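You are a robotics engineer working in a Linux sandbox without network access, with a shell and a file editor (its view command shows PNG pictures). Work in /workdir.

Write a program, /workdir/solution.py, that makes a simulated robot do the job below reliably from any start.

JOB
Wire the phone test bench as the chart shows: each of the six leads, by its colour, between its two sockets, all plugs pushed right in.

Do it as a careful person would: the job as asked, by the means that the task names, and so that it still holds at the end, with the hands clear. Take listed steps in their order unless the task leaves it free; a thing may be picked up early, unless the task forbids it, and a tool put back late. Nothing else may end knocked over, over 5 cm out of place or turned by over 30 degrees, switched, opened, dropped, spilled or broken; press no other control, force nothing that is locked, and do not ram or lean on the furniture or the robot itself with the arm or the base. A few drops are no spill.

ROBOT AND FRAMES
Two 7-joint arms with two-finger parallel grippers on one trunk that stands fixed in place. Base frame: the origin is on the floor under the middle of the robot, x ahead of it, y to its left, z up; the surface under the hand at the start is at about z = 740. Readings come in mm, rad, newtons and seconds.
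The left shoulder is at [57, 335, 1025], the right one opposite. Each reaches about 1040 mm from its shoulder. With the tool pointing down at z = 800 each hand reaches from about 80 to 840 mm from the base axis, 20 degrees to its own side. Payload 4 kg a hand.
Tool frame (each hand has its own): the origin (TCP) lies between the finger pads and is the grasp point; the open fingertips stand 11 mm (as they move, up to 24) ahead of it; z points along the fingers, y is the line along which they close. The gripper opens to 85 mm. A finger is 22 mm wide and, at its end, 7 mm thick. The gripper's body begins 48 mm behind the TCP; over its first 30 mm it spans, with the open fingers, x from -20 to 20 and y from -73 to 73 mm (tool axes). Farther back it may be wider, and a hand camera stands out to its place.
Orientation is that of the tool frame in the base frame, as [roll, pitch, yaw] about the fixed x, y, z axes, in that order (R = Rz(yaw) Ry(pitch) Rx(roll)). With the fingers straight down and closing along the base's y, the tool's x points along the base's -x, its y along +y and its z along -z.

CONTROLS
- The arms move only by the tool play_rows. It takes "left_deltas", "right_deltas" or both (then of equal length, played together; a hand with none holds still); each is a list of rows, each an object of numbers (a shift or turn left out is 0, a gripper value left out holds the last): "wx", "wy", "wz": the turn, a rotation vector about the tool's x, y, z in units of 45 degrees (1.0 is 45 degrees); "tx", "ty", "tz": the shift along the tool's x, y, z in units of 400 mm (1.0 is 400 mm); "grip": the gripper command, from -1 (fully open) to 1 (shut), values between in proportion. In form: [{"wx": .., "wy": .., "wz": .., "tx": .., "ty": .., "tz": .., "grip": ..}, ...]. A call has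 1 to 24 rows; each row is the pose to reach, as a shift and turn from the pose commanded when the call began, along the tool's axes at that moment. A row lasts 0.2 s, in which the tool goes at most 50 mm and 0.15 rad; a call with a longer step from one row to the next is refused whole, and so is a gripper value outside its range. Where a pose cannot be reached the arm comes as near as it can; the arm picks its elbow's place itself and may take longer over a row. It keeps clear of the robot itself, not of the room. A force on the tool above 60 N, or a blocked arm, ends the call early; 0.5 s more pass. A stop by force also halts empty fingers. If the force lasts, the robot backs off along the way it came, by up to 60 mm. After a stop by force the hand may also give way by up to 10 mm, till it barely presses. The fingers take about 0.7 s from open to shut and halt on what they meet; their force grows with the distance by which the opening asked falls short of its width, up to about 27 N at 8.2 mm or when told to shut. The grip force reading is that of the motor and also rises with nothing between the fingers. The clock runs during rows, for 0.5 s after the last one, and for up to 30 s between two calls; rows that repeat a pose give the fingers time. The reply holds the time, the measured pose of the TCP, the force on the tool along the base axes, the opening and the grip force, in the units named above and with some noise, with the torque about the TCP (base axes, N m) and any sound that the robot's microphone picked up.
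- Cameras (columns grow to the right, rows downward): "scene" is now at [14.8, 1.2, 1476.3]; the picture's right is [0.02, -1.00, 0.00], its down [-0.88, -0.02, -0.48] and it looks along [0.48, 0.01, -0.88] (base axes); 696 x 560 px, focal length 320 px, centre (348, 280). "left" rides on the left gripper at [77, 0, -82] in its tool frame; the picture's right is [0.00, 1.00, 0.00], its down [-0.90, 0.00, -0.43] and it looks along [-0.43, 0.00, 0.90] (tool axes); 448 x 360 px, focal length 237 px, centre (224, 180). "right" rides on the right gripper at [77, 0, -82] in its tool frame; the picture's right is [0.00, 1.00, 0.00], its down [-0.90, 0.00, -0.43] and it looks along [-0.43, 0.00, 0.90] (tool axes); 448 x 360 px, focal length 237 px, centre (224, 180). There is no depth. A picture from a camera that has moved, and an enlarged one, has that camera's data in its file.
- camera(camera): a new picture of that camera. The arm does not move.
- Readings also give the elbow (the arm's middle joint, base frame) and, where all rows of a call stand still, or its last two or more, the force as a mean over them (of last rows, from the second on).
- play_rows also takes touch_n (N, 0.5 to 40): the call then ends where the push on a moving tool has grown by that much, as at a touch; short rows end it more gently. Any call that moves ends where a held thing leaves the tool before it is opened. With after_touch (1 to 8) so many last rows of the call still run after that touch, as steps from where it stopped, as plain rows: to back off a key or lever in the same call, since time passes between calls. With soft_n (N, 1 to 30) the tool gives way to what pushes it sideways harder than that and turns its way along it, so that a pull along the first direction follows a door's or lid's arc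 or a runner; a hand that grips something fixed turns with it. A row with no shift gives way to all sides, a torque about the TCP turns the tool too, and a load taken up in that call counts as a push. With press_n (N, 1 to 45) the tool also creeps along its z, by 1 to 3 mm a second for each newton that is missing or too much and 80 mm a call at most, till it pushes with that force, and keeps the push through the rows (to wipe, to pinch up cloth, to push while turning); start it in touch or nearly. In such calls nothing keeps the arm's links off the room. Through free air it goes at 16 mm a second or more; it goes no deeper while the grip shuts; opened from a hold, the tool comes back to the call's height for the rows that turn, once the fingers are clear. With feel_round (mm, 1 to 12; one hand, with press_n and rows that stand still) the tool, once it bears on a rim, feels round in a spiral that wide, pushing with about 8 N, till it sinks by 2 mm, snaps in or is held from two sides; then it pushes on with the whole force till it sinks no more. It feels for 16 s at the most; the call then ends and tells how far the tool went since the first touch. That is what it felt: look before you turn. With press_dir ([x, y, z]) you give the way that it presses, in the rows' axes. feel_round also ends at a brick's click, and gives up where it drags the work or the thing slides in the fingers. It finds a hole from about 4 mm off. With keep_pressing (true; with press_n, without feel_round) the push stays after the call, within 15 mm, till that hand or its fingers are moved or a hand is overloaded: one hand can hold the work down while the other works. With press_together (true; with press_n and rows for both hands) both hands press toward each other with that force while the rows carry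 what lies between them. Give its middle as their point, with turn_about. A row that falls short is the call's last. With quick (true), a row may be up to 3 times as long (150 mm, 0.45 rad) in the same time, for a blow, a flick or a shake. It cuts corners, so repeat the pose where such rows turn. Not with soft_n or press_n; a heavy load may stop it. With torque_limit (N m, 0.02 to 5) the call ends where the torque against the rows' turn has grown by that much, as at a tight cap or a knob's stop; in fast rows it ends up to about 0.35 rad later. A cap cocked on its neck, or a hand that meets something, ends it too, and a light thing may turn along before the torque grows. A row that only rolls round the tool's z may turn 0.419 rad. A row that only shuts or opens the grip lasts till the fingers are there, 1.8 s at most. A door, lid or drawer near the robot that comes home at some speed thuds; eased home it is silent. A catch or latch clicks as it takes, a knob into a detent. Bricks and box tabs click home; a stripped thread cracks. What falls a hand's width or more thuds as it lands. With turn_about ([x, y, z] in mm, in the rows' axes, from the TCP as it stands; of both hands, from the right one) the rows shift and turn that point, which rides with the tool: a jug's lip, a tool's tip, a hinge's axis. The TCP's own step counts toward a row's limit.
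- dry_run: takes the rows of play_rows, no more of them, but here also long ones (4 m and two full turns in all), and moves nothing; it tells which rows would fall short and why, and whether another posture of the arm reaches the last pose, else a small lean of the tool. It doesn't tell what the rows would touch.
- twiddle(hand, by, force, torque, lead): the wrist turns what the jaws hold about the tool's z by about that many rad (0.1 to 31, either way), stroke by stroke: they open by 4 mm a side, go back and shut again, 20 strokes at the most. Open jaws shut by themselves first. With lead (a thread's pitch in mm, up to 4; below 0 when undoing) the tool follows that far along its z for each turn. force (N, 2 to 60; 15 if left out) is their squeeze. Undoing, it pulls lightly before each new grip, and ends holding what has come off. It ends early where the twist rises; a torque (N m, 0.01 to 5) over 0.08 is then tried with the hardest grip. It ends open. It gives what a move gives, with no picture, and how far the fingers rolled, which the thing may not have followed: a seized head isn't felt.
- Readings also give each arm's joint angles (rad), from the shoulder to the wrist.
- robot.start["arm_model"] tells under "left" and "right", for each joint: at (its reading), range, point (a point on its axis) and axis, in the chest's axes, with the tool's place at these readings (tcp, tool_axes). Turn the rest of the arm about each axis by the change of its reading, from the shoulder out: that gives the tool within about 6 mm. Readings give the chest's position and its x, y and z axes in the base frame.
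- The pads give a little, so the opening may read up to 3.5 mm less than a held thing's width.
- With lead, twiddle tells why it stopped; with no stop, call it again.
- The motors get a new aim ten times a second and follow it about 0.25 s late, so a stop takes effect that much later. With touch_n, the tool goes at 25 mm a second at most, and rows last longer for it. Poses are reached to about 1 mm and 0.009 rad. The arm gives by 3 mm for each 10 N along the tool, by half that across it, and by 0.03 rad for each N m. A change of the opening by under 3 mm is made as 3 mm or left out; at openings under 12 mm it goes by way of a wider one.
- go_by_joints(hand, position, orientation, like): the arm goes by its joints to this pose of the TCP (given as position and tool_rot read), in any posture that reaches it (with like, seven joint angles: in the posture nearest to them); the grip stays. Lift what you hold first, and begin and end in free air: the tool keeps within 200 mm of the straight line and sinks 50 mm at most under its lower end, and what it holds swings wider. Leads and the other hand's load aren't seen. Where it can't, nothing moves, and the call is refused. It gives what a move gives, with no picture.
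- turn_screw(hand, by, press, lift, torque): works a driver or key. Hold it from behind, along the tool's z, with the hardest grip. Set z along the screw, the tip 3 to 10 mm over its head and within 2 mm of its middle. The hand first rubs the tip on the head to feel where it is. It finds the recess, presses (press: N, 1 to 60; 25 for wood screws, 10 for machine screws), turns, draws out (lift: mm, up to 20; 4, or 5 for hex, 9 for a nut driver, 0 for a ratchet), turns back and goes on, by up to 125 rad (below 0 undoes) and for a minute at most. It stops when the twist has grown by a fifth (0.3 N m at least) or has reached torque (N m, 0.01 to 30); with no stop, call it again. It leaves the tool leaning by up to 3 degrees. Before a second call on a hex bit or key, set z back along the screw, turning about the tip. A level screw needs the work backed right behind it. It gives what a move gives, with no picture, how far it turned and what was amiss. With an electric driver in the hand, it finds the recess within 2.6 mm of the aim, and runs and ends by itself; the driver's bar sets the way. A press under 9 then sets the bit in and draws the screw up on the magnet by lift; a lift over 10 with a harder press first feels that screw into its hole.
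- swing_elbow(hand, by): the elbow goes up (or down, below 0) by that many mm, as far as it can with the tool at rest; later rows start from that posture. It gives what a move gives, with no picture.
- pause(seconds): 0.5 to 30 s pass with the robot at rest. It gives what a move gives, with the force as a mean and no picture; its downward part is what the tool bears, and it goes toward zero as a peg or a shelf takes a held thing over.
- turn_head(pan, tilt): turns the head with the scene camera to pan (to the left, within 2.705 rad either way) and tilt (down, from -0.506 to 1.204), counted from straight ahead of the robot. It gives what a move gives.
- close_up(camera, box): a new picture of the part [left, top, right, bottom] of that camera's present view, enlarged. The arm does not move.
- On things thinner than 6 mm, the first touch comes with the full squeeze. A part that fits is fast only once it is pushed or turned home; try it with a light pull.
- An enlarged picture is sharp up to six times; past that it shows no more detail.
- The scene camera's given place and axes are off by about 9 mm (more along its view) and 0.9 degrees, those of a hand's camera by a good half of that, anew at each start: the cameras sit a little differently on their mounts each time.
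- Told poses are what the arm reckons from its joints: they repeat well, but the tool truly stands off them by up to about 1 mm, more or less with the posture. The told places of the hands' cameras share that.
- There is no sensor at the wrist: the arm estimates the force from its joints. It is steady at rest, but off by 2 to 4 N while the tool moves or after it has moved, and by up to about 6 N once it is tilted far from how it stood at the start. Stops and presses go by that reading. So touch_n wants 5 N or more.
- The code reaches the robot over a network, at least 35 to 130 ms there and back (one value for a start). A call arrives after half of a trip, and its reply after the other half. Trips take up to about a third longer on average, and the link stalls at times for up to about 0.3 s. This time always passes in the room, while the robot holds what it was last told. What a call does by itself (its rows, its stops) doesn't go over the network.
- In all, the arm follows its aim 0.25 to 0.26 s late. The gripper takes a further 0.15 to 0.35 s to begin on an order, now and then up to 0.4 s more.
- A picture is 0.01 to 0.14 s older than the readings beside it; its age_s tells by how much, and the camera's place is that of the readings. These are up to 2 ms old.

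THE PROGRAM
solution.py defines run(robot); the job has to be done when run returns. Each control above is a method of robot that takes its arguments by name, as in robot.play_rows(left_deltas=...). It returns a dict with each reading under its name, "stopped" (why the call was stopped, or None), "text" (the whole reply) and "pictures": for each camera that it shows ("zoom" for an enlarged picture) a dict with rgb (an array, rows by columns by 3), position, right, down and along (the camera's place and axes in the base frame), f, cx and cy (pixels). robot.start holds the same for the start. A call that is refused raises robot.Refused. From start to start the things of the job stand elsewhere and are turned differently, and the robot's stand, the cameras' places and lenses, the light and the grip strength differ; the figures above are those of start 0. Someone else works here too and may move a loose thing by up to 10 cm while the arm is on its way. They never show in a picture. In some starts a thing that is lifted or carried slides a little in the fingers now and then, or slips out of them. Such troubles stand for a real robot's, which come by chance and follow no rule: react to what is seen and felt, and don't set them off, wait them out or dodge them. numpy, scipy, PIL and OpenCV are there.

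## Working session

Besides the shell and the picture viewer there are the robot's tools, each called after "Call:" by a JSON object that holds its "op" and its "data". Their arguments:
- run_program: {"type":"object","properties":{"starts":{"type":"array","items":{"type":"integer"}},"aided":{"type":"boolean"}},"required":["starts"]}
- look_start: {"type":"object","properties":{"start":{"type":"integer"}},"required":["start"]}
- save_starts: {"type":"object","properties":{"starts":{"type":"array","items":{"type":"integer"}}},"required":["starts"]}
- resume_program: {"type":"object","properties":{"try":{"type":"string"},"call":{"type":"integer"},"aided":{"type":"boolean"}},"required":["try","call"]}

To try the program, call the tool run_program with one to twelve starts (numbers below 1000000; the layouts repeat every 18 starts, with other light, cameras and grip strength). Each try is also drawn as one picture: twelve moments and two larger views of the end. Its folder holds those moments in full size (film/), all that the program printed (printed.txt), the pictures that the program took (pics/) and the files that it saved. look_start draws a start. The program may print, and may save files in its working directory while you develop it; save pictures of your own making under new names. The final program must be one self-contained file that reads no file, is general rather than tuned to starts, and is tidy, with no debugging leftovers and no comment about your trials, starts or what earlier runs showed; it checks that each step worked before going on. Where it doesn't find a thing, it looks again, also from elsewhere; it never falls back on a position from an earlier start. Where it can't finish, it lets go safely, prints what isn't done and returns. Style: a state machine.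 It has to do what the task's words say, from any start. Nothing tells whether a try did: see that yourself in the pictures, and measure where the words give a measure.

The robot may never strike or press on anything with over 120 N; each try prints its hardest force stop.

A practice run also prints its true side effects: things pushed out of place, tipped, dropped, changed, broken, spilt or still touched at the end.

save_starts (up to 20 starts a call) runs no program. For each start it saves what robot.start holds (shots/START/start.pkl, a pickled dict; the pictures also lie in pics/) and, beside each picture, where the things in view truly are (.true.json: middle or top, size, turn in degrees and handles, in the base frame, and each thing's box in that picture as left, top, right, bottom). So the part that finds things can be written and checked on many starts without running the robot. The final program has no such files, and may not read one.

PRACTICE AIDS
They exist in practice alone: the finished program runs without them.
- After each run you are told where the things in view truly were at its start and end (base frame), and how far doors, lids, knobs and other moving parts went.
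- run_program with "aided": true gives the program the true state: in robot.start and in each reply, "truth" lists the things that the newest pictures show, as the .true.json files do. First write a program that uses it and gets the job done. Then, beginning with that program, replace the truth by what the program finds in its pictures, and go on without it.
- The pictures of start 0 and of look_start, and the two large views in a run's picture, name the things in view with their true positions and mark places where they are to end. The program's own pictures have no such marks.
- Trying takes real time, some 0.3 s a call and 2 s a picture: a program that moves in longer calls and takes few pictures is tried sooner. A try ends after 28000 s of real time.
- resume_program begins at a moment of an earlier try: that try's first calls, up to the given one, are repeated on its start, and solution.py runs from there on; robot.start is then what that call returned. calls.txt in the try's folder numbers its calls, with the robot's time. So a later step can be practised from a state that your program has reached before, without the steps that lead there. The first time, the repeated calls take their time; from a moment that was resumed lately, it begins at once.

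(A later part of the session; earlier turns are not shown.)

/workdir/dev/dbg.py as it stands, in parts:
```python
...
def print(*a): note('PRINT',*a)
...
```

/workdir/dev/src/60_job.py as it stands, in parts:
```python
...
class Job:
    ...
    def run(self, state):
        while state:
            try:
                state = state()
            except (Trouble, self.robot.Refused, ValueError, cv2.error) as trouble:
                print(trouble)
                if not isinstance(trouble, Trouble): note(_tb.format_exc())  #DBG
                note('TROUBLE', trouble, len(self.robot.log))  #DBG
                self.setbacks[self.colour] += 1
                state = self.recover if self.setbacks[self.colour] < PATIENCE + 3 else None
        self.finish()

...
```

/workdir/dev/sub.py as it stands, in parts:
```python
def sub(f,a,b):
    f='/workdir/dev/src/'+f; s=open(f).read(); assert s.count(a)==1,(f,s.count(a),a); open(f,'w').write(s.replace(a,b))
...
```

View /tmp/a.png

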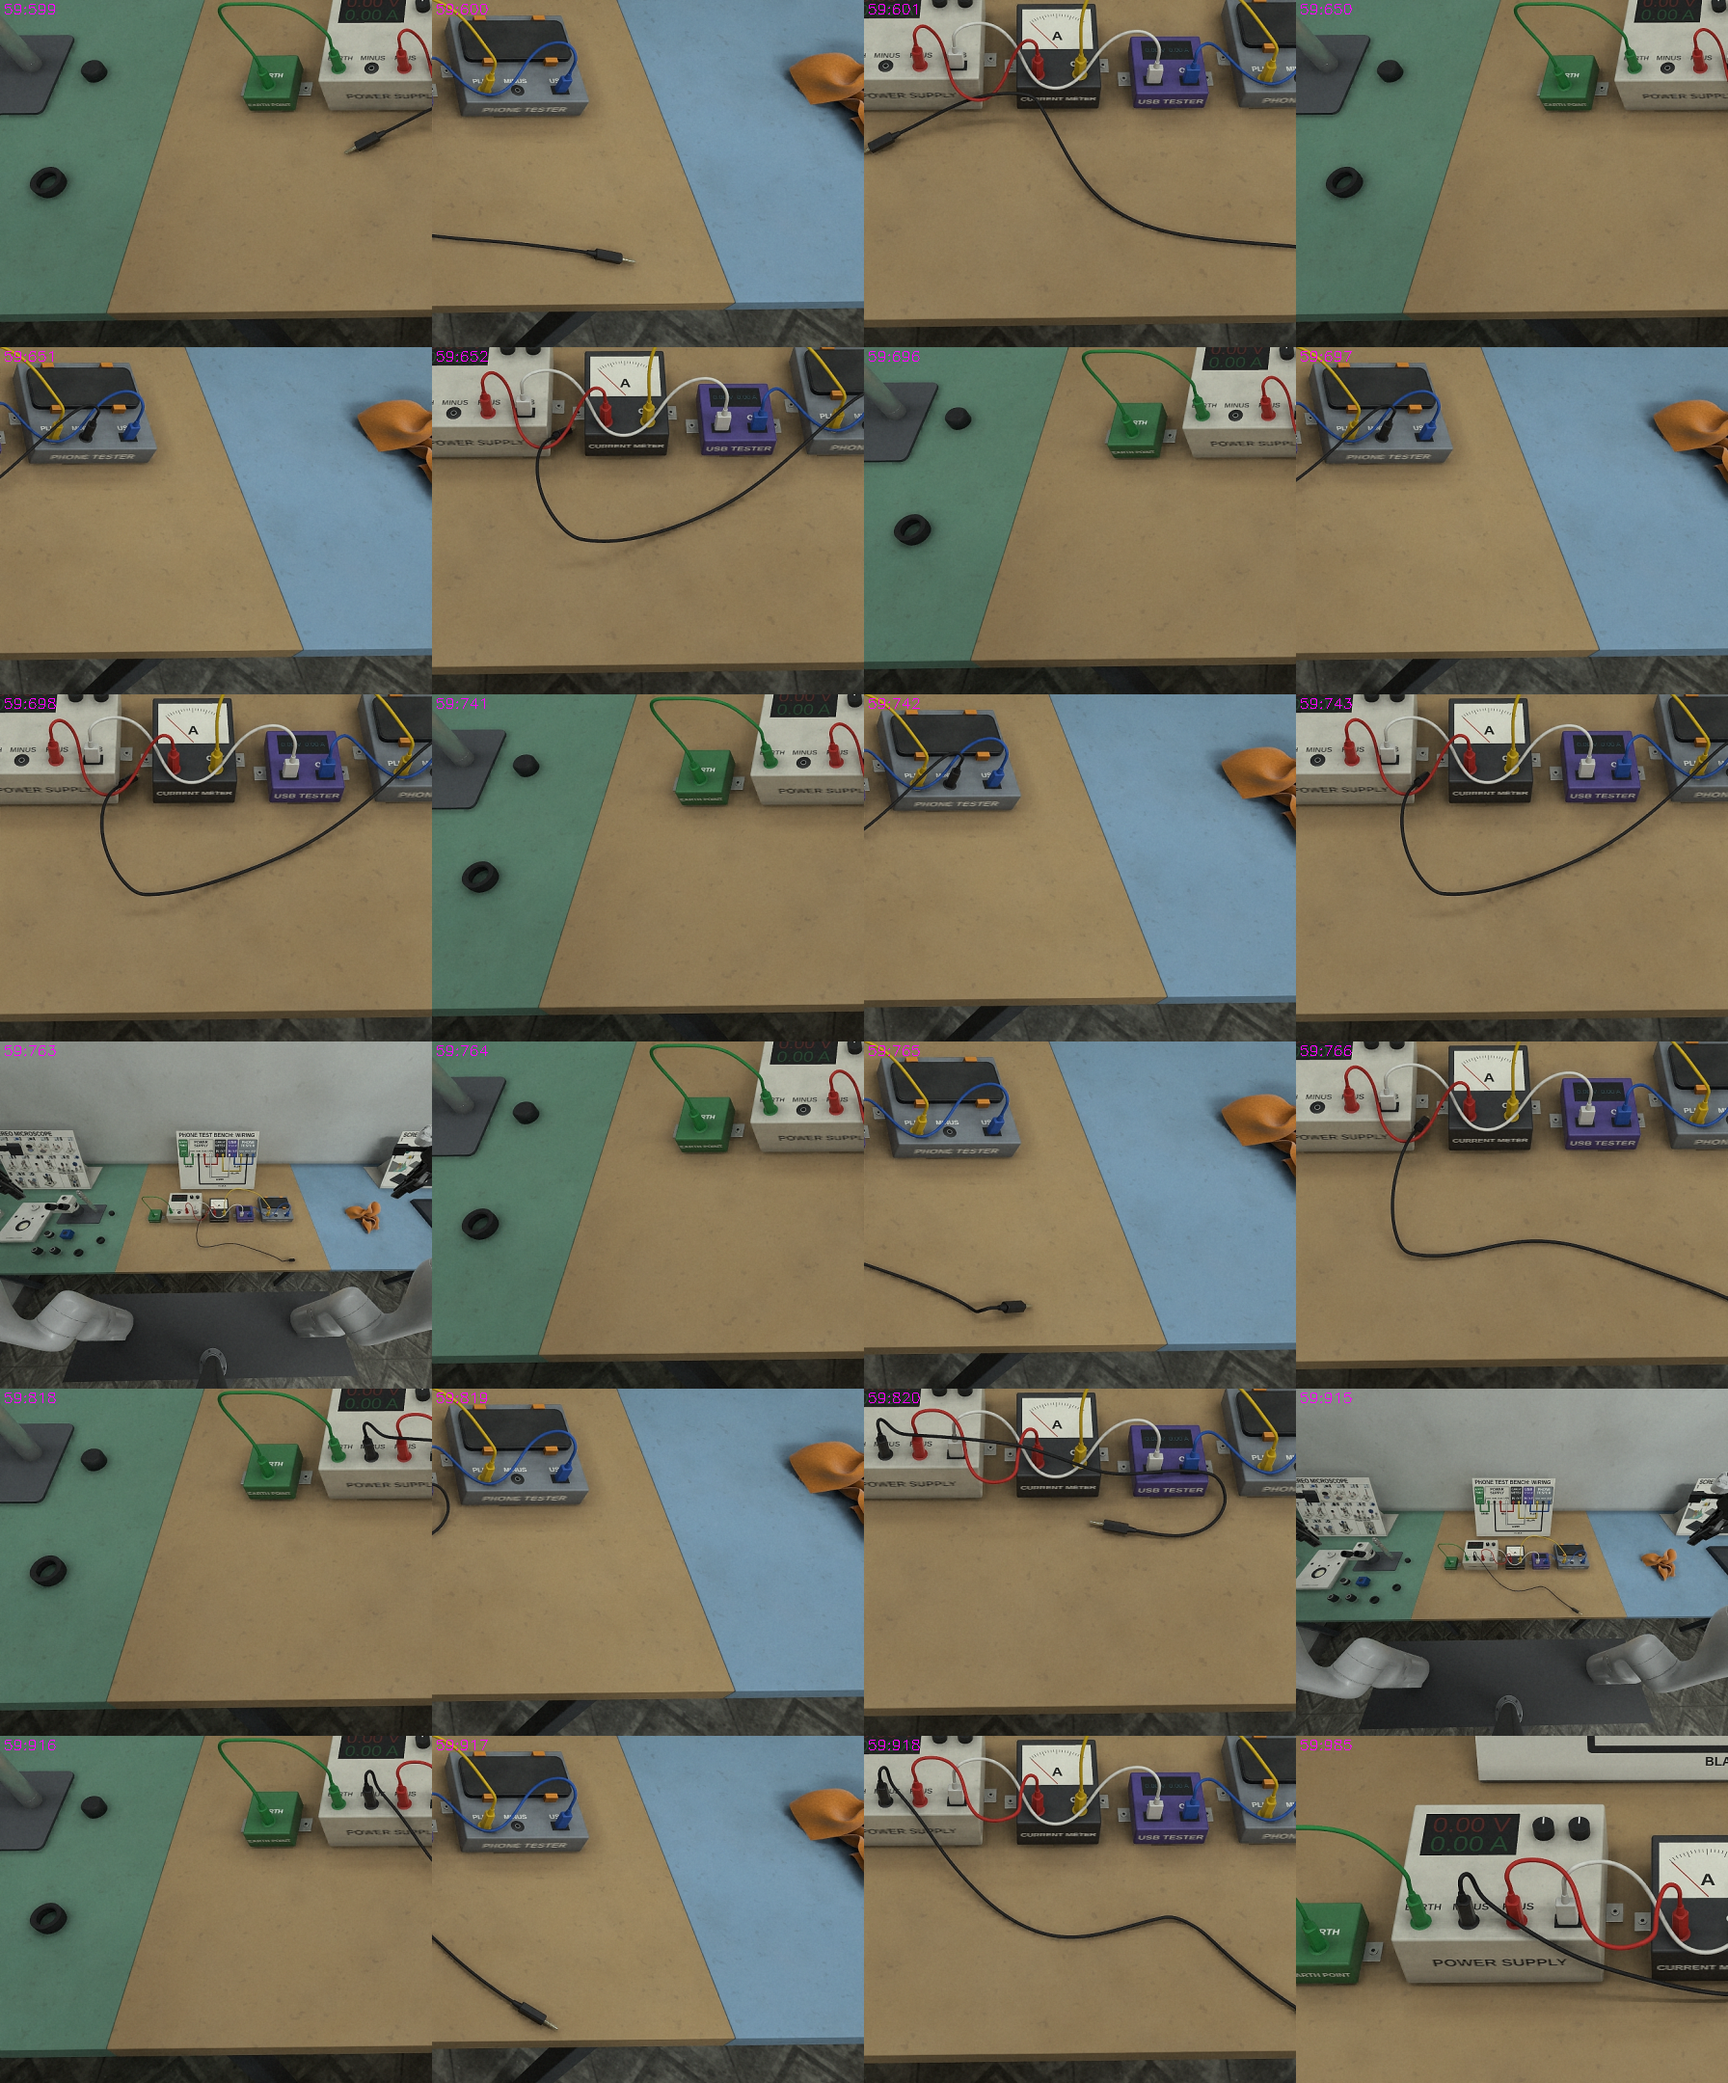

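```bash
cd /workdir/dev; python3 - <<'E'
exec(open('/workdir/dev/sub.py').read())
sub('60_job.py','''            except (Trouble, self.robot.Refused, ValueError, cv2.error) as trouble:
                print(trouble)
                if not isinstance''','''            except Exception as trouble:   # a failed step, a refused call or a picture that makes no sense
                print(trouble)
                if not isinstance''')
E
./build.sh final; python3 lint.py; ./build.sh; rm -rf /tmp/src_023; cp -r src /tmp/src_023
```

```text
built
once __add__
once __matmul__
once __sub__
attrs never read set()
built
```

Call:
{"op": "run_program", "data": {"starts": [43,46,47,48,49,51,52,54,55,62,68,77]}}

```text
start 43: the program ran to its end; ended at 1583 s after 905 calls; force stops 0; side effects: none; picture: runs/023_start43/film.png
truly, at the start (base frame, mm): black lead middle [380.0, -36.0, 742.0]; black plug middle [377.0, 284.0, 745.0], turned 0.0 degrees; black plug middle [381.0, -355.0, 745.0], turned -180.0 degrees; green lead middle [444.0, 254.0, 743.0]; green plug middle [459.0, 402.0, 745.0], turned -6.0 degrees; green plug middle [428.0, 105.0, 745.0], turned 174.0 degrees; white lead middle [521.0, -215.0, 742.0]; white plug middle [527.0, -24.0, 744.0], turned 5.0 degrees; white plug middle [492.0, -405.0, 744.0], turned 169.0 degrees; red lead middle [541.0, 298.0, 743.0]; red plug middle [573.0, 454.0, 745.0], turned -12.0 degrees; red plug middle [506.0, 142.0, 745.0], turned 168.0 degrees; blue lead middle [470.0, -88.0, 742.0]; blue plug middle [465.0, 89.0, 744.0], turned 1.0 degrees; blue plug middle [473.0, -264.0, 744.0], turned -179.0 degrees; yellow lead middle [567.0, -54.0, 742.0]
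truly, at the end (base frame, mm): black lead middle [592.0, -30.0, 805.0]; black plug middle [610.0, 207.0, 815.0], turned 90.0 degrees; black plug middle [610.0, -265.0, 787.0], turned 91.0 degrees; green lead middle [626.0, 310.0, 871.0]; green plug middle [610.0, 335.0, 781.0], turned 90.0 degrees; green plug middle [610.0, 245.0, 815.0], turned 91.0 degrees; white lead middle [622.0, 17.0, 839.0]; white plug middle [610.0, 128.0, 817.0], turned 90.0 degrees; white plug middle [610.0, -94.0, 785.0], turned 89.0 degrees; red lead middle [639.0, 118.0, 866.0]; red plug middle [610.0, 169.0, 815.0], turned 90.0 degrees; red plug middle [610.0, 39.0, 797.0], turned 90.0 degrees; blue lead middle [620.0, -237.0, 804.0]; blue plug middle [610.0, -136.0, 785.0], turned 90.0 degrees; blue plug middle [610.0, -319.0, 788.0], turned 88.0 degrees; yellow lead middle [653.0, -101.0, 834.0]

start 46: the program ran to its end; ended at 1096 s after 597 calls; force stops 0; side effects: none; picture: runs/023_start46/film.png
truly, at the start (base frame, mm): black lead middle [528.0, 23.0, 743.0]; black plug middle [524.0, 341.0, 745.0], turned -5.0 degrees; black plug middle [510.0, -294.0, 746.0], turned 177.0 degrees; green lead middle [410.0, 240.0, 743.0]; green plug middle [433.0, 388.0, 745.0], turned -9.0 degrees; green plug middle [385.0, 93.0, 745.0], turned 171.0 degrees; white lead middle [448.0, -94.0, 742.0]; white plug middle [469.0, 97.0, 744.0], turned -6.0 degrees; white plug middle [425.0, -285.0, 744.0], turned 174.0 degrees; red lead middle [536.0, 243.0, 744.0]; red plug middle [565.0, 400.0, 745.0], turned -10.0 degrees; red plug middle [499.0, 88.0, 746.0], turned 166.0 degrees; blue lead middle [524.0, -250.0, 742.0]; blue plug middle [480.0, -78.0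, 744.0], turned 9.0 degrees; blue plug middle [566.0, -421.0, 744.0], turned -166.0 degrees; yellow lead middle [567.0, -65.0, 742.0]
truly, at the end (base frame, mm): black lead middle [613.0, -26.0, 817.0]; black plug middle [610.0, 207.0, 815.0], turned 91.0 degrees; black plug middle [610.0, -265.0, 785.0], turned 90.0 degrees; green lead middle [626.0, 310.0, 872.0]; green plug middle [610.0, 335.0, 781.0], turned 40.0 degrees; green plug middle [610.0, 245.0, 815.0], turned 90.0 degrees; white lead middle [618.0, 12.0, 832.0]; white plug middle [610.0, 128.0, 817.0], turned 90.0 degrees; white plug middle [610.0, -94.0, 785.0], turned 89.0 degrees; red lead middle [610.0, 110.0, 821.0]; red plug middle [610.0, 169.0, 815.0], turned 90.0 degrees; red plug middle [610.0, 39.0, 797.0], turned 90.0 degrees; blue lead middle [627.0, -233.0, 867.0]; blue plug middle [610.0, -136.0, 785.0], turned 90.0 degrees; blue plug middle [610.0, -319.0, 788.0], turned 91.0 degrees; yellow lead middle [650.0, -104.0, 821.0]

start 47: the program ran to its end; ended at 1028 s after 593 calls; force stops 0; side effects: none; picture: runs/023_start47/film.png
truly, at the start (base frame, mm): black lead middle [337.0, 104.0, 742.0]; black plug middle [327.0, 424.0, 745.0], turned 1.0 degrees; black plug middle [343.0, -215.0, 745.0], turned -179.0 degrees; green lead middle [397.0, 381.0, 743.0]; green plug middle [378.0, 529.0, 745.0], turned 7.0 degrees; green plug middle [414.0, 232.0, 745.0], turned -173.0 degrees; white lead middle [474.0, -119.0, 742.0]; white plug middle [411.0, 62.0, 744.0], turned 18.0 degrees; white plug middle [531.0, -301.0, 744.0], turned -165.0 degrees; red lead middle [506.0, 278.0, 743.0]; red plug middle [503.0, 438.0, 745.0], turned 1.0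 degrees; red plug middle [508.0, 119.0, 745.0], turned -179.0 degrees; blue lead middle [443.0, -155.0, 743.0]; blue plug middle [465.0, 16.0, 744.0], turned -4.0 degrees; blue plug middle [468.0, -321.0, 744.0], turned -151.0 degrees; yellow lead middle [489.0, 146.0, 742.0]
truly, at the end (base frame, mm): black lead middle [552.0, 77.0, 809.0]; black plug middle [560.0, 307.0, 815.0], turned 135.0 degrees; black plug middle [560.0, -165.0, 785.0], turned 91.0 degrees; green lead middle [582.0, 407.0, 869.0]; green plug middle [560.0, 435.0, 781.0], turned 65.0 degrees; green plug middle [560.0, 345.0, 815.0], turned 65.0 degrees; white lead middle [566.0, 120.0, 822.0]; white plug middle [560.0, 228.0, 817.0], turned 90.0 degrees; white plug middle [560.0, 6.0, 785.0], turned 90.0 degrees; red lead middle [588.0, 190.0, 873.0]; red plug middle [560.0, 269.0, 815.0], turned 40.0 degrees; red plug middle [560.0, 139.0, 797.0], turned 135.0 degrees; blue lead middle [586.0, -129.0, 860.0]; blue plug middle [560.0, -36.0, 785.0], turned 92.0 degrees; blue plug middle [560.0, -219.0, 788.0], turned 90.0 degrees; yellow lead middle [606.0, -5.0, 836.0]

start 48: the program ran to its end; ended at 1181 s after 697 calls; force stops 0; side effects: none; picture: runs/023_start48/film.png
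truly, at the start (base frame, mm): black lead middle [559.0, -112.0, 742.0]; black plug middle [518.0, 204.0, 745.0], turned 8.0 degrees; black plug middle [595.0, -430.0, 745.0], turned -173.0 degrees; green lead middle [485.0, 247.0, 743.0]; green plug middle [491.0, 396.0, 745.0], turned -3.0 degrees; green plug middle [477.0, 97.0, 745.0], turned 177.0 degrees; white lead middle [440.0, -134.0, 742.0]; white plug middle [426.0, 58.0, 744.0], turned 4.0 degrees; white plug middle [452.0, -326.0, 744.0], turned -176.0 degrees; red lead middle [563.0, 279.0, 743.0]; red plug middle [564.0, 439.0, 745.0], turned -1.0 degrees; red plug middle [560.0, 120.0, 745.0], turned 179.0 degrees; blue lead middle [543.0, -123.0, 742.0]; blue plug middle [533.0, 53.0, 744.0], turned 3.0 degrees; blue plug middle [549.0, -299.0, 744.0], turned -177.0 degrees; yellow lead middle [592.0, 65.0, 742.0]
truly, at the end (base frame, mm): black lead middle [651.0, -27.0, 813.0]; black plug middle [660.0, 207.0, 815.0], turned 90.0 degrees; black plug middle [660.0, -265.0, 785.0], turned 89.0 degrees; green lead middle [675.0, 310.0, 871.0]; green plug middle [660.0, 335.0, 781.0], turned 65.0 degrees; green plug middle [660.0, 245.0, 815.0], turned 90.0 degrees; white lead middle [663.0, 3.0, 841.0]; white plug middle [660.0, 128.0, 817.0], turned 90.0 degrees; white plug middle [660.0, -94.0, 785.0], turned 90.0 degrees; red lead middle [659.0, 108.0, 819.0]; red plug middle [660.0, 169.0, 815.0], turned 65.0 degrees; red plug middle [660.0, 39.0, 797.0], turned 90.0 degrees; blue lead middle [671.0, -230.0, 869.0]; blue plug middle [660.0, -136.0, 785.0], turned 90.0 degrees; blue plug middle [660.0, -319.0, 788.0], turned 90.0 degrees; yellow lead middle [693.0, -103.0, 846.0]

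start 49: the program ran to its end; ended at 1134 s after 666 calls; force stops 0; side effects: none; picture: runs/023_start49/film.png
truly, at the start (base frame, mm): black lead middle [512.0, -23.0, 742.0]; black plug middle [526.0, 296.0, 745.0], turned -3.0 degrees; black plug middle [494.0, -342.0, 745.0], turned 177.0 degrees; green lead middle [543.0, 223.0, 743.0]; green plug middle [554.0, 372.0, 745.0], turned -4.0 degrees; green plug middle [531.0, 74.0, 745.0], turned 176.0 degrees; white lead middle [532.0, -230.0, 742.0]; white plug middle [546.0, -38.0, 744.0], turned -4.0 degrees; white plug middle [516.0, -421.0, 744.0], turned 176.0 degrees; red lead middle [636.0, 239.0, 743.0]; red plug middle [655.0, 397.0, 745.0], turned -6.0 degrees; red plug middle [616.0, 80.0, 745.0], turned 177.0 degrees; blue lead middle [591.0, -179.0, 742.0]; blue plug middle [598.0, -2.0, 744.0], turned -2.0 degrees; blue plug middle [582.0, -354.0, 744.0], turned 178.0 degrees; yellow lead middle [632.0, 17.0, 744.0]
truly, at the end (base frame, mm): black lead middle [700.0, -29.0, 807.0]; black plug middle [710.0, 207.0, 815.0], turned 91.0 degrees; black plug middle [710.0, -265.0, 785.0], turned 45.0 degrees; green lead middle [726.0, 311.0, 870.0]; green plug middle [710.0, 335.0, 781.0], turned 90.0 degrees; green plug middle [710.0, 245.0, 815.0], turned 90.0 degrees; white lead middle [720.0, 16.0, 831.0]; white plug middle [710.0, 128.0, 817.0], turned 89.0 degrees; white plug middle [710.0, -94.0, 785.0], turned 90.0 degrees; red lead middle [747.0, 111.0, 832.0]; red plug middle [710.0, 169.0, 815.0], turned 90.0 degrees; red plug middle [710.0, 39.0, 797.0], turned 91.0 degrees; blue lead middle [735.0, -230.0, 862.0]; blue plug middle [710.0, -135.0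, 785.0], turned 89.0 degrees; blue plug middle [710.0, -319.0, 788.0], turned 91.0 degrees; yellow lead middle [743.0, -98.0, 868.0]

start 51: the program ran to its end; ended at 1132 s after 624 calls; force stops 0; side effects: none; picture: runs/023_start51/film.png
truly, at the start (base frame, mm): black lead middle [340.0, 43.0, 742.0]; black plug middle [331.0, 362.0, 745.0], turned 1.0 degrees; black plug middle [345.0, -277.0, 745.0], turned -179.0 degrees; green lead middle [394.0, 269.0, 743.0]; green plug middle [377.0, 417.0, 745.0], turned 6.0 degrees; green plug middle [410.0, 120.0, 745.0], turned -174.0 degrees; white lead middle [380.0, -150.0, 742.0]; white plug middle [376.0, 42.0, 744.0], turned 1.0 degrees; white plug middle [382.0, -342.0, 744.0], turned -179.0 degrees; red lead middle [462.0, 293.0, 743.0]; red plug middle [462.0, 452.0, 745.0], turned 0.0 degrees; red plug middle [460.0, 133.0, 745.0], turned 180.0 degrees; blue lead middle [458.0, -184.0, 742.0]; blue plug middle [432.0, -9.0, 744.0], turned 8.0 degrees; blue plug middle [481.0, -358.0, 744.0], turned -172.0 degrees; yellow lead middle [510.0, 128.0, 742.0]
truly, at the end (base frame, mm): black lead middle [550.0, 27.0, 808.0]; black plug middle [560.0, 257.0, 815.0], turned 138.0 degrees; black plug middle [560.0, -215.0, 785.0], turned 91.0 degrees; green lead middle [569.0, 362.0, 873.0]; green plug middle [560.0, 385.0, 781.0], turned 65.0 degrees; green plug middle [560.0, 295.0, 815.0], turned 115.0 degrees; white lead middle [568.0, 67.0, 848.0]; white plug middle [560.0, 178.0, 817.0], turned 90.0 degrees; white plug middle [560.0, -44.0, 785.0], turned 91.0 degrees; red lead middle [588.0, 166.0, 870.0]; red plug middle [560.0, 219.0, 815.0], turned 40.0 degrees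; red plug middle [560.0, 89.0, 797.0], turned 90.0 degrees; blue lead middle [571.0, -179.0, 807.0]; blue plug middle [560.0, -86.0, 785.0], turned 90.0 degrees; blue plug middle [560.0, -269.0, 788.0], turned 90.0 degrees; yellow lead middle [606.0, -55.0, 836.0]

start 52: the program ran to its end; ended at 1030 s after 612 calls; force stops 0; side effects: none; picture: runs/023_start52/film.png
truly, at the start (base frame, mm): black lead middle [344.0, -107.0, 742.0]; black plug middle [346.0, 213.0, 745.0], turned -1.0 degrees; black plug middle [339.0, -426.0, 745.0], turned 179.0 degrees; green lead middle [372.0, 227.0, 743.0]; green plug middle [368.0, 377.0, 745.0], turned 1.0 degrees; green plug middle [374.0, 78.0, 745.0], turned -179.0 degrees; white lead middle [387.0, -249.0, 742.0]; white plug middle [392.0, -57.0, 744.0], turned -2.0 degrees; white plug middle [379.0, -441.0, 744.0], turned 178.0 degrees; red lead middle [457.0, 190.0, 743.0]; red plug middle [491.0, 345.0, 745.0], turned -13.0 degrees; red plug middle [420.0, 34.0, 745.0], turned 167.0 degrees; blue lead middle [481.0, -283.0, 742.0]; blue plug middle [435.0, -113.0, 744.0], turned 15.0 degrees; blue plug middle [524.0, -454.0, 744.0], turned -165.0 degrees; yellow lead middle [481.0, -53.0, 742.0]
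truly, at the end (base frame, mm): black lead middle [549.0, -79.0, 807.0]; black plug middle [560.0, 157.0, 815.0], turned 90.0 degrees; black plug middle [560.0, -315.0, 785.0], turned 72.0 degrees; green lead middle [579.0, 261.0, 869.0]; green plug middle [560.0, 285.0, 781.0], turned 114.0 degrees; green plug middle [560.0, 195.0, 815.0], turned 90.0 degrees; white lead middle [572.0, -31.0, 834.0]; white plug middle [560.0, 78.0, 817.0], turned 90.0 degrees; white plug middle [561.0, -144.0, 785.0], turned 90.0 degrees; red lead middle [590.0, 68.0, 865.0]; red plug middle [560.0, 119.0, 815.0], turned 90.0 degrees; red plug middle [560.0, -11.0, 797.0], turned 90.0 degrees; blue lead middle [571.0, -280.0, 806.0]; blue plug middle [560.0, -186.0, 785.0], turned 90.0 degrees; blue plug middle [560.0, -369.0, 788.0], turned 88.0 degrees; yellow lead middle [583.0, -163.0, 882.0]

start 54: the program ran to its end; ended at 1146 s after 646 calls; force stops 0; side effects: none; picture: runs/023_start54/film.png
truly, at the start (base frame, mm): black lead middle [305.0, 22.0, 742.0]; black plug middle [310.0, 341.0, 745.0], turned -1.0 degrees; black plug middle [297.0, -298.0, 745.0], turned 179.0 degrees; green lead middle [342.0, 235.0, 743.0]; green plug middle [346.0, 384.0, 745.0], turned -2.0 degrees; green plug middle [335.0, 85.0, 745.0], turned 178.0 degrees; white lead middle [366.0, -236.0, 742.0]; white plug middle [355.0, -45.0, 744.0], turned 3.0 degrees; white plug middle [374.0, -428.0, 744.0], turned -177.0 degrees; red lead middle [442.0, 233.0, 744.0]; red plug middle [448.0, 386.0, 745.0], turned -19.0 degrees; red plug middle [484.0, 82.0, 746.0], turned -166.0 degrees; blue lead middle [393.0, -162.0, 742.0]; blue plug middle [390.0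, 15.0, 744.0], turned 1.0 degrees; blue plug middle [394.0, -338.0, 744.0], turned -179.0 degrees; yellow lead middle [450.0, 78.0, 742.0]
truly, at the end (base frame, mm): black lead middle [501.0, -24.0, 809.0]; black plug middle [510.0, 207.0, 815.0], turned 135.0 degrees; black plug middle [510.0, -265.0, 785.0], turned 65.0 degrees; green lead middle [519.0, 311.0, 873.0]; green plug middle [510.0, 335.0, 781.0], turned 39.0 degrees; green plug middle [510.0, 245.0, 815.0], turned 116.0 degrees; white lead middle [514.0, 5.0, 839.0]; white plug middle [510.0, 128.0, 817.0], turned 89.0 degrees; white plug middle [511.0, -94.0, 785.0], turned 90.0 degrees; red lead middle [545.0, 110.0, 864.0]; red plug middle [510.0, 169.0, 815.0], turned 115.0 degrees; red plug middle [510.0, 39.0, 797.0], turned 179.0 degrees; blue lead middle [522.0, -225.0, 804.0]; blue plug middle [510.0, -135.0, 785.0], turned 90.0 degrees; blue plug middle [510.0, -319.0, 788.0], turned 89.0 degrees; yellow lead middle [550.0, -101.0, 834.0]

start 55: the program ran to its end; ended at 1388 s after 756 calls; force stops 0; side effects: none; picture: runs/023_start55/film.png
truly, at the start (base frame, mm): black lead middle [306.0, -31.0, 742.0]; black plug middle [286.0, 288.0, 745.0], turned 3.0 degrees; black plug middle [322.0, -350.0, 745.0], turned -177.0 degrees; green lead middle [345.0, 117.0, 743.0]; green plug middle [344.0, 266.0, 745.0], turned 0.0 degrees; green plug middle [344.0, -33.0, 745.0], turned 180.0 degrees; white lead middle [460.0, -323.0, 742.0]; white plug middle [454.0, -131.0, 744.0], turned 1.0 degrees; white plug middle [463.0, -515.0, 744.0], turned -179.0 degrees; red lead middle [438.0, 175.0, 743.0]; red plug middle [414.0, 332.0, 745.0], turned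 8.0 degrees; red plug middle [461.0, 17.0, 745.0], turned -172.0 degrees; blue lead middle [385.0, -309.0, 742.0]; blue plug middle [381.0, -133.0, 744.0], turned 1.0 degrees; blue plug middle [386.0, -485.0, 744.0], turned -179.0 degrees; yellow lead middle [430.0, -91.0, 742.0]
truly, at the end (base frame, mm): black lead middle [496.0, -124.0, 796.0]; black plug middle [510.0, 107.0, 815.0], turned 90.0 degrees; black plug middle [510.0, -365.0, 785.0], turned 91.0 degrees; green lead middle [521.0, 213.0, 871.0]; green plug middle [510.0, 235.0, 781.0], turned 114.0 degrees; green plug middle [510.0, 145.0, 815.0], turned 115.0 degrees; white lead middle [516.0, -68.0, 817.0]; white plug middle [510.0, 28.0, 818.0], turned 92.0 degrees; white plug middle [511.0, -194.0, 785.0], turned -90.0 degrees; red lead middle [542.0, 10.0, 868.0]; red plug middle [510.0, 69.0, 815.0], turned 90.0 degrees; red plug middle [510.0, -61.0, 797.0], turned 180.0 degrees; blue lead middle [520.0, -340.0, 805.0]; blue plug middle [510.0, -236.0, 785.0], turned 90.0 degrees; blue plug middle [511.0, -419.0, 788.0], turned 90.0 degrees; yellow lead middle [554.0, -201.0, 834.0]

start 62: the program ran to its end; ended at 1001 s after 596 calls; force stops 0; side effects: none; picture: runs/023_start62/film.png
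truly, at the start (base frame, mm): black lead middle [342.0, -43.0, 742.0]; black plug middle [368.0, 275.0, 745.0], turned -5.0 degrees; black plug middle [312.0, -362.0, 745.0], turned 175.0 degrees; green lead middle [321.0, 272.0, 743.0]; green plug middle [309.0, 421.0, 745.0], turned 4.0 degrees; green plug middle [331.0, 122.0, 745.0], turned -176.0 degrees; white lead middle [383.0, -177.0, 743.0]; white plug middle [360.0, 13.0, 744.0], turned 7.0 degrees; white plug middle [423.0, -364.0, 744.0], turned -159.0 degrees; red lead middle [404.0, 289.0, 743.0]; red plug middle [428.0, 446.0, 745.0], turned -9.0 degrees; red plug middle [378.0, 131.0, 745.0], turned 171.0 degrees; blue lead middle [396.0, -258.0, 742.0]; blue plug middle [392.0, -85.0, 744.0], turned 13.0 degrees; blue plug middle [390.0, -432.0, 744.0], turned -177.0 degrees; yellow lead middle [417.0, -25.0, 742.0]
truly, at the end (base frame, mm): black lead middle [500.0, -29.0, 807.0]; black plug middle [510.0, 207.0, 815.0], turned 90.0 degrees; black plug middle [510.0, -265.0, 785.0], turned 46.0 degrees; green lead middle [526.0, 310.0, 871.0]; green plug middle [510.0, 335.0, 781.0], turned 40.0 degrees; green plug middle [510.0, 245.0, 815.0], turned 90.0 degrees; white lead middle [519.0, 16.0, 828.0]; white plug middle [510.0, 128.0, 817.0], turned 90.0 degrees; white plug middle [510.0, -94.0, 785.0], turned 90.0 degrees; red lead middle [510.0, 111.0, 822.0]; red plug middle [510.0, 169.0, 815.0], turned 90.0 degrees; red plug middle [510.0, 39.0, 797.0], turned 90.0 degrees; blue lead middle [518.0, -236.0, 812.0]; blue plug middle [510.0, -136.0, 785.0], turned 90.0 degrees; blue plug middle [510.0, -319.0, 788.0], turned 90.0 degrees; yellow lead middle [538.0, -103.0, 878.0]

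start 68: the program ran to its end; ended at 1595 s after 946 calls; force stops 0; side effects: none; picture: runs/023_start68/film.png
truly, at the start (base frame, mm): black lead middle [290.0, 148.0, 742.0]; black plug middle [291.0, 467.0, 745.0], turned -1.0 degrees; black plug middle [284.0, -172.0, 745.0], turned 179.0 degrees; green lead middle [351.0, 350.0, 743.0]; green plug middle [363.0, 499.0, 745.0], turned -5.0 degrees; green plug middle [337.0, 201.0, 745.0], turned 175.0 degrees; white lead middle [468.0, -191.0, 742.0]; white plug middle [463.0, 1.0, 744.0], turned 2.0 degrees; white plug middle [471.0, -383.0, 744.0], turned -179.0 degrees; red lead middle [413.0, 290.0, 743.0]; red plug middle [422.0, 449.0, 745.0], turned -4.0 degrees; red plug middle [402.0, 131.0, 745.0], turned 176.0 degrees; blue lead middle [384.0, -55.0, 742.0]; blue plug middle [334.0, 115.0, 744.0], turned 16.0 degrees; blue plug middle [431.0, -225.0, 744.0], turned -164.0 degrees; yellow lead middle [442.0, 87.0, 742.0]
truly, at the end (base frame, mm): black lead middle [498.0, -30.0, 760.0]; black plug middle [431.0, 232.0, 746.0], turned 60.0 degrees; black plug middle [510.0, -215.0, 785.0], turned 90.0 degrees; green lead middle [520.0, 361.0, 874.0]; green plug middle [510.0, 385.0, 780.0], turned 41.0 degrees; green plug middle [510.0, 295.0, 815.0], turned 115.0 degrees; white lead middle [520.0, 65.0, 819.0]; white plug middle [510.0, 178.0, 817.0], turned 92.0 degrees; white plug middle [510.0, -44.0, 785.0], turned 90.0 degrees; red lead middle [541.0, 165.0, 867.0]; red plug middle [510.0, 219.0, 815.0], turned 90.0 degrees; red plug middle [510.0, 89.0, 797.0], turned 90.0 degrees; blue lead middle [518.0, -171.0, 867.0]; blue plug middle [510.0, -86.0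, 785.0], turned 89.0 degrees; blue plug middle [511.0, -269.0, 788.0], turned 90.0 degrees; yellow lead middle [554.0, -69.0, 793.0]

start 77: the program ran to its end; ended at 2411 s after 1228 calls; force stops 0; side effects: none; picture: runs/023_start77/film.png
truly, at the start (base frame, mm): black lead middle [310.0, -94.0, 742.0]; black plug middle [360.0, 217.0, 746.0], turned -30.0 degrees; black plug middle [296.0, -414.0, 745.0], turned 179.0 degrees; green lead middle [326.0, 225.0, 743.0]; green plug middle [326.0, 375.0, 745.0], turned -1.0 degrees; green plug middle [313.0, 78.0, 749.0], turned 168.0 degrees; white lead middle [348.0, -237.0, 742.0]; white plug middle [338.0, -45.0, 744.0], turned -2.0 degrees; white plug middle [371.0, -427.0, 744.0], turned -172.0 degrees; red lead middle [357.0, 150.0, 743.0]; red plug middle [309.0, 302.0, 746.0], turned 17.0 degrees; red plug middle [405.0, -3.0, 745.0], turned -163.0 degrees; blue lead middle [454.0, -226.0, 742.0]; blue plug middle [460.0, -49.0, 744.0], turned -2.0 degrees; blue plug middle [445.0, -402.0, 744.0], turned 178.0 degrees; yellow lead middle [420.0, 36.0, 742.0]
truly, at the end (base frame, mm): black lead middle [350.0, -250.0, 745.0]; black plug middle [283.0, -347.0, 747.0], turned 49.0 degrees; black plug middle [404.0, -421.0, 746.0], turned 57.0 degrees; green lead middle [517.0, 261.0, 874.0]; green plug middle [510.0, 285.0, 781.0], turned 40.0 degrees; green plug middle [510.0, 195.0, 815.0], turned 115.0 degrees; white lead middle [523.0, -36.0, 822.0]; white plug middle [510.0, 78.0, 817.0], turned 90.0 degrees; white plug middle [510.0, -144.0, 785.0], turned 90.0 degrees; red lead middle [493.0, 53.0, 829.0]; red plug middle [510.0, 119.0, 815.0], turned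 90.0 degrees; red plug middle [510.0, -11.0, 797.0], turned 91.0 degrees; blue lead middle [542.0, -273.0, 807.0]; blue plug middle [511.0, -186.0, 785.0], turned 91.0 degrees; blue plug middle [510.0, -369.0, 788.0], turned 90.0 degrees; yellow lead middle [585.0, -194.0, 817.0]
```

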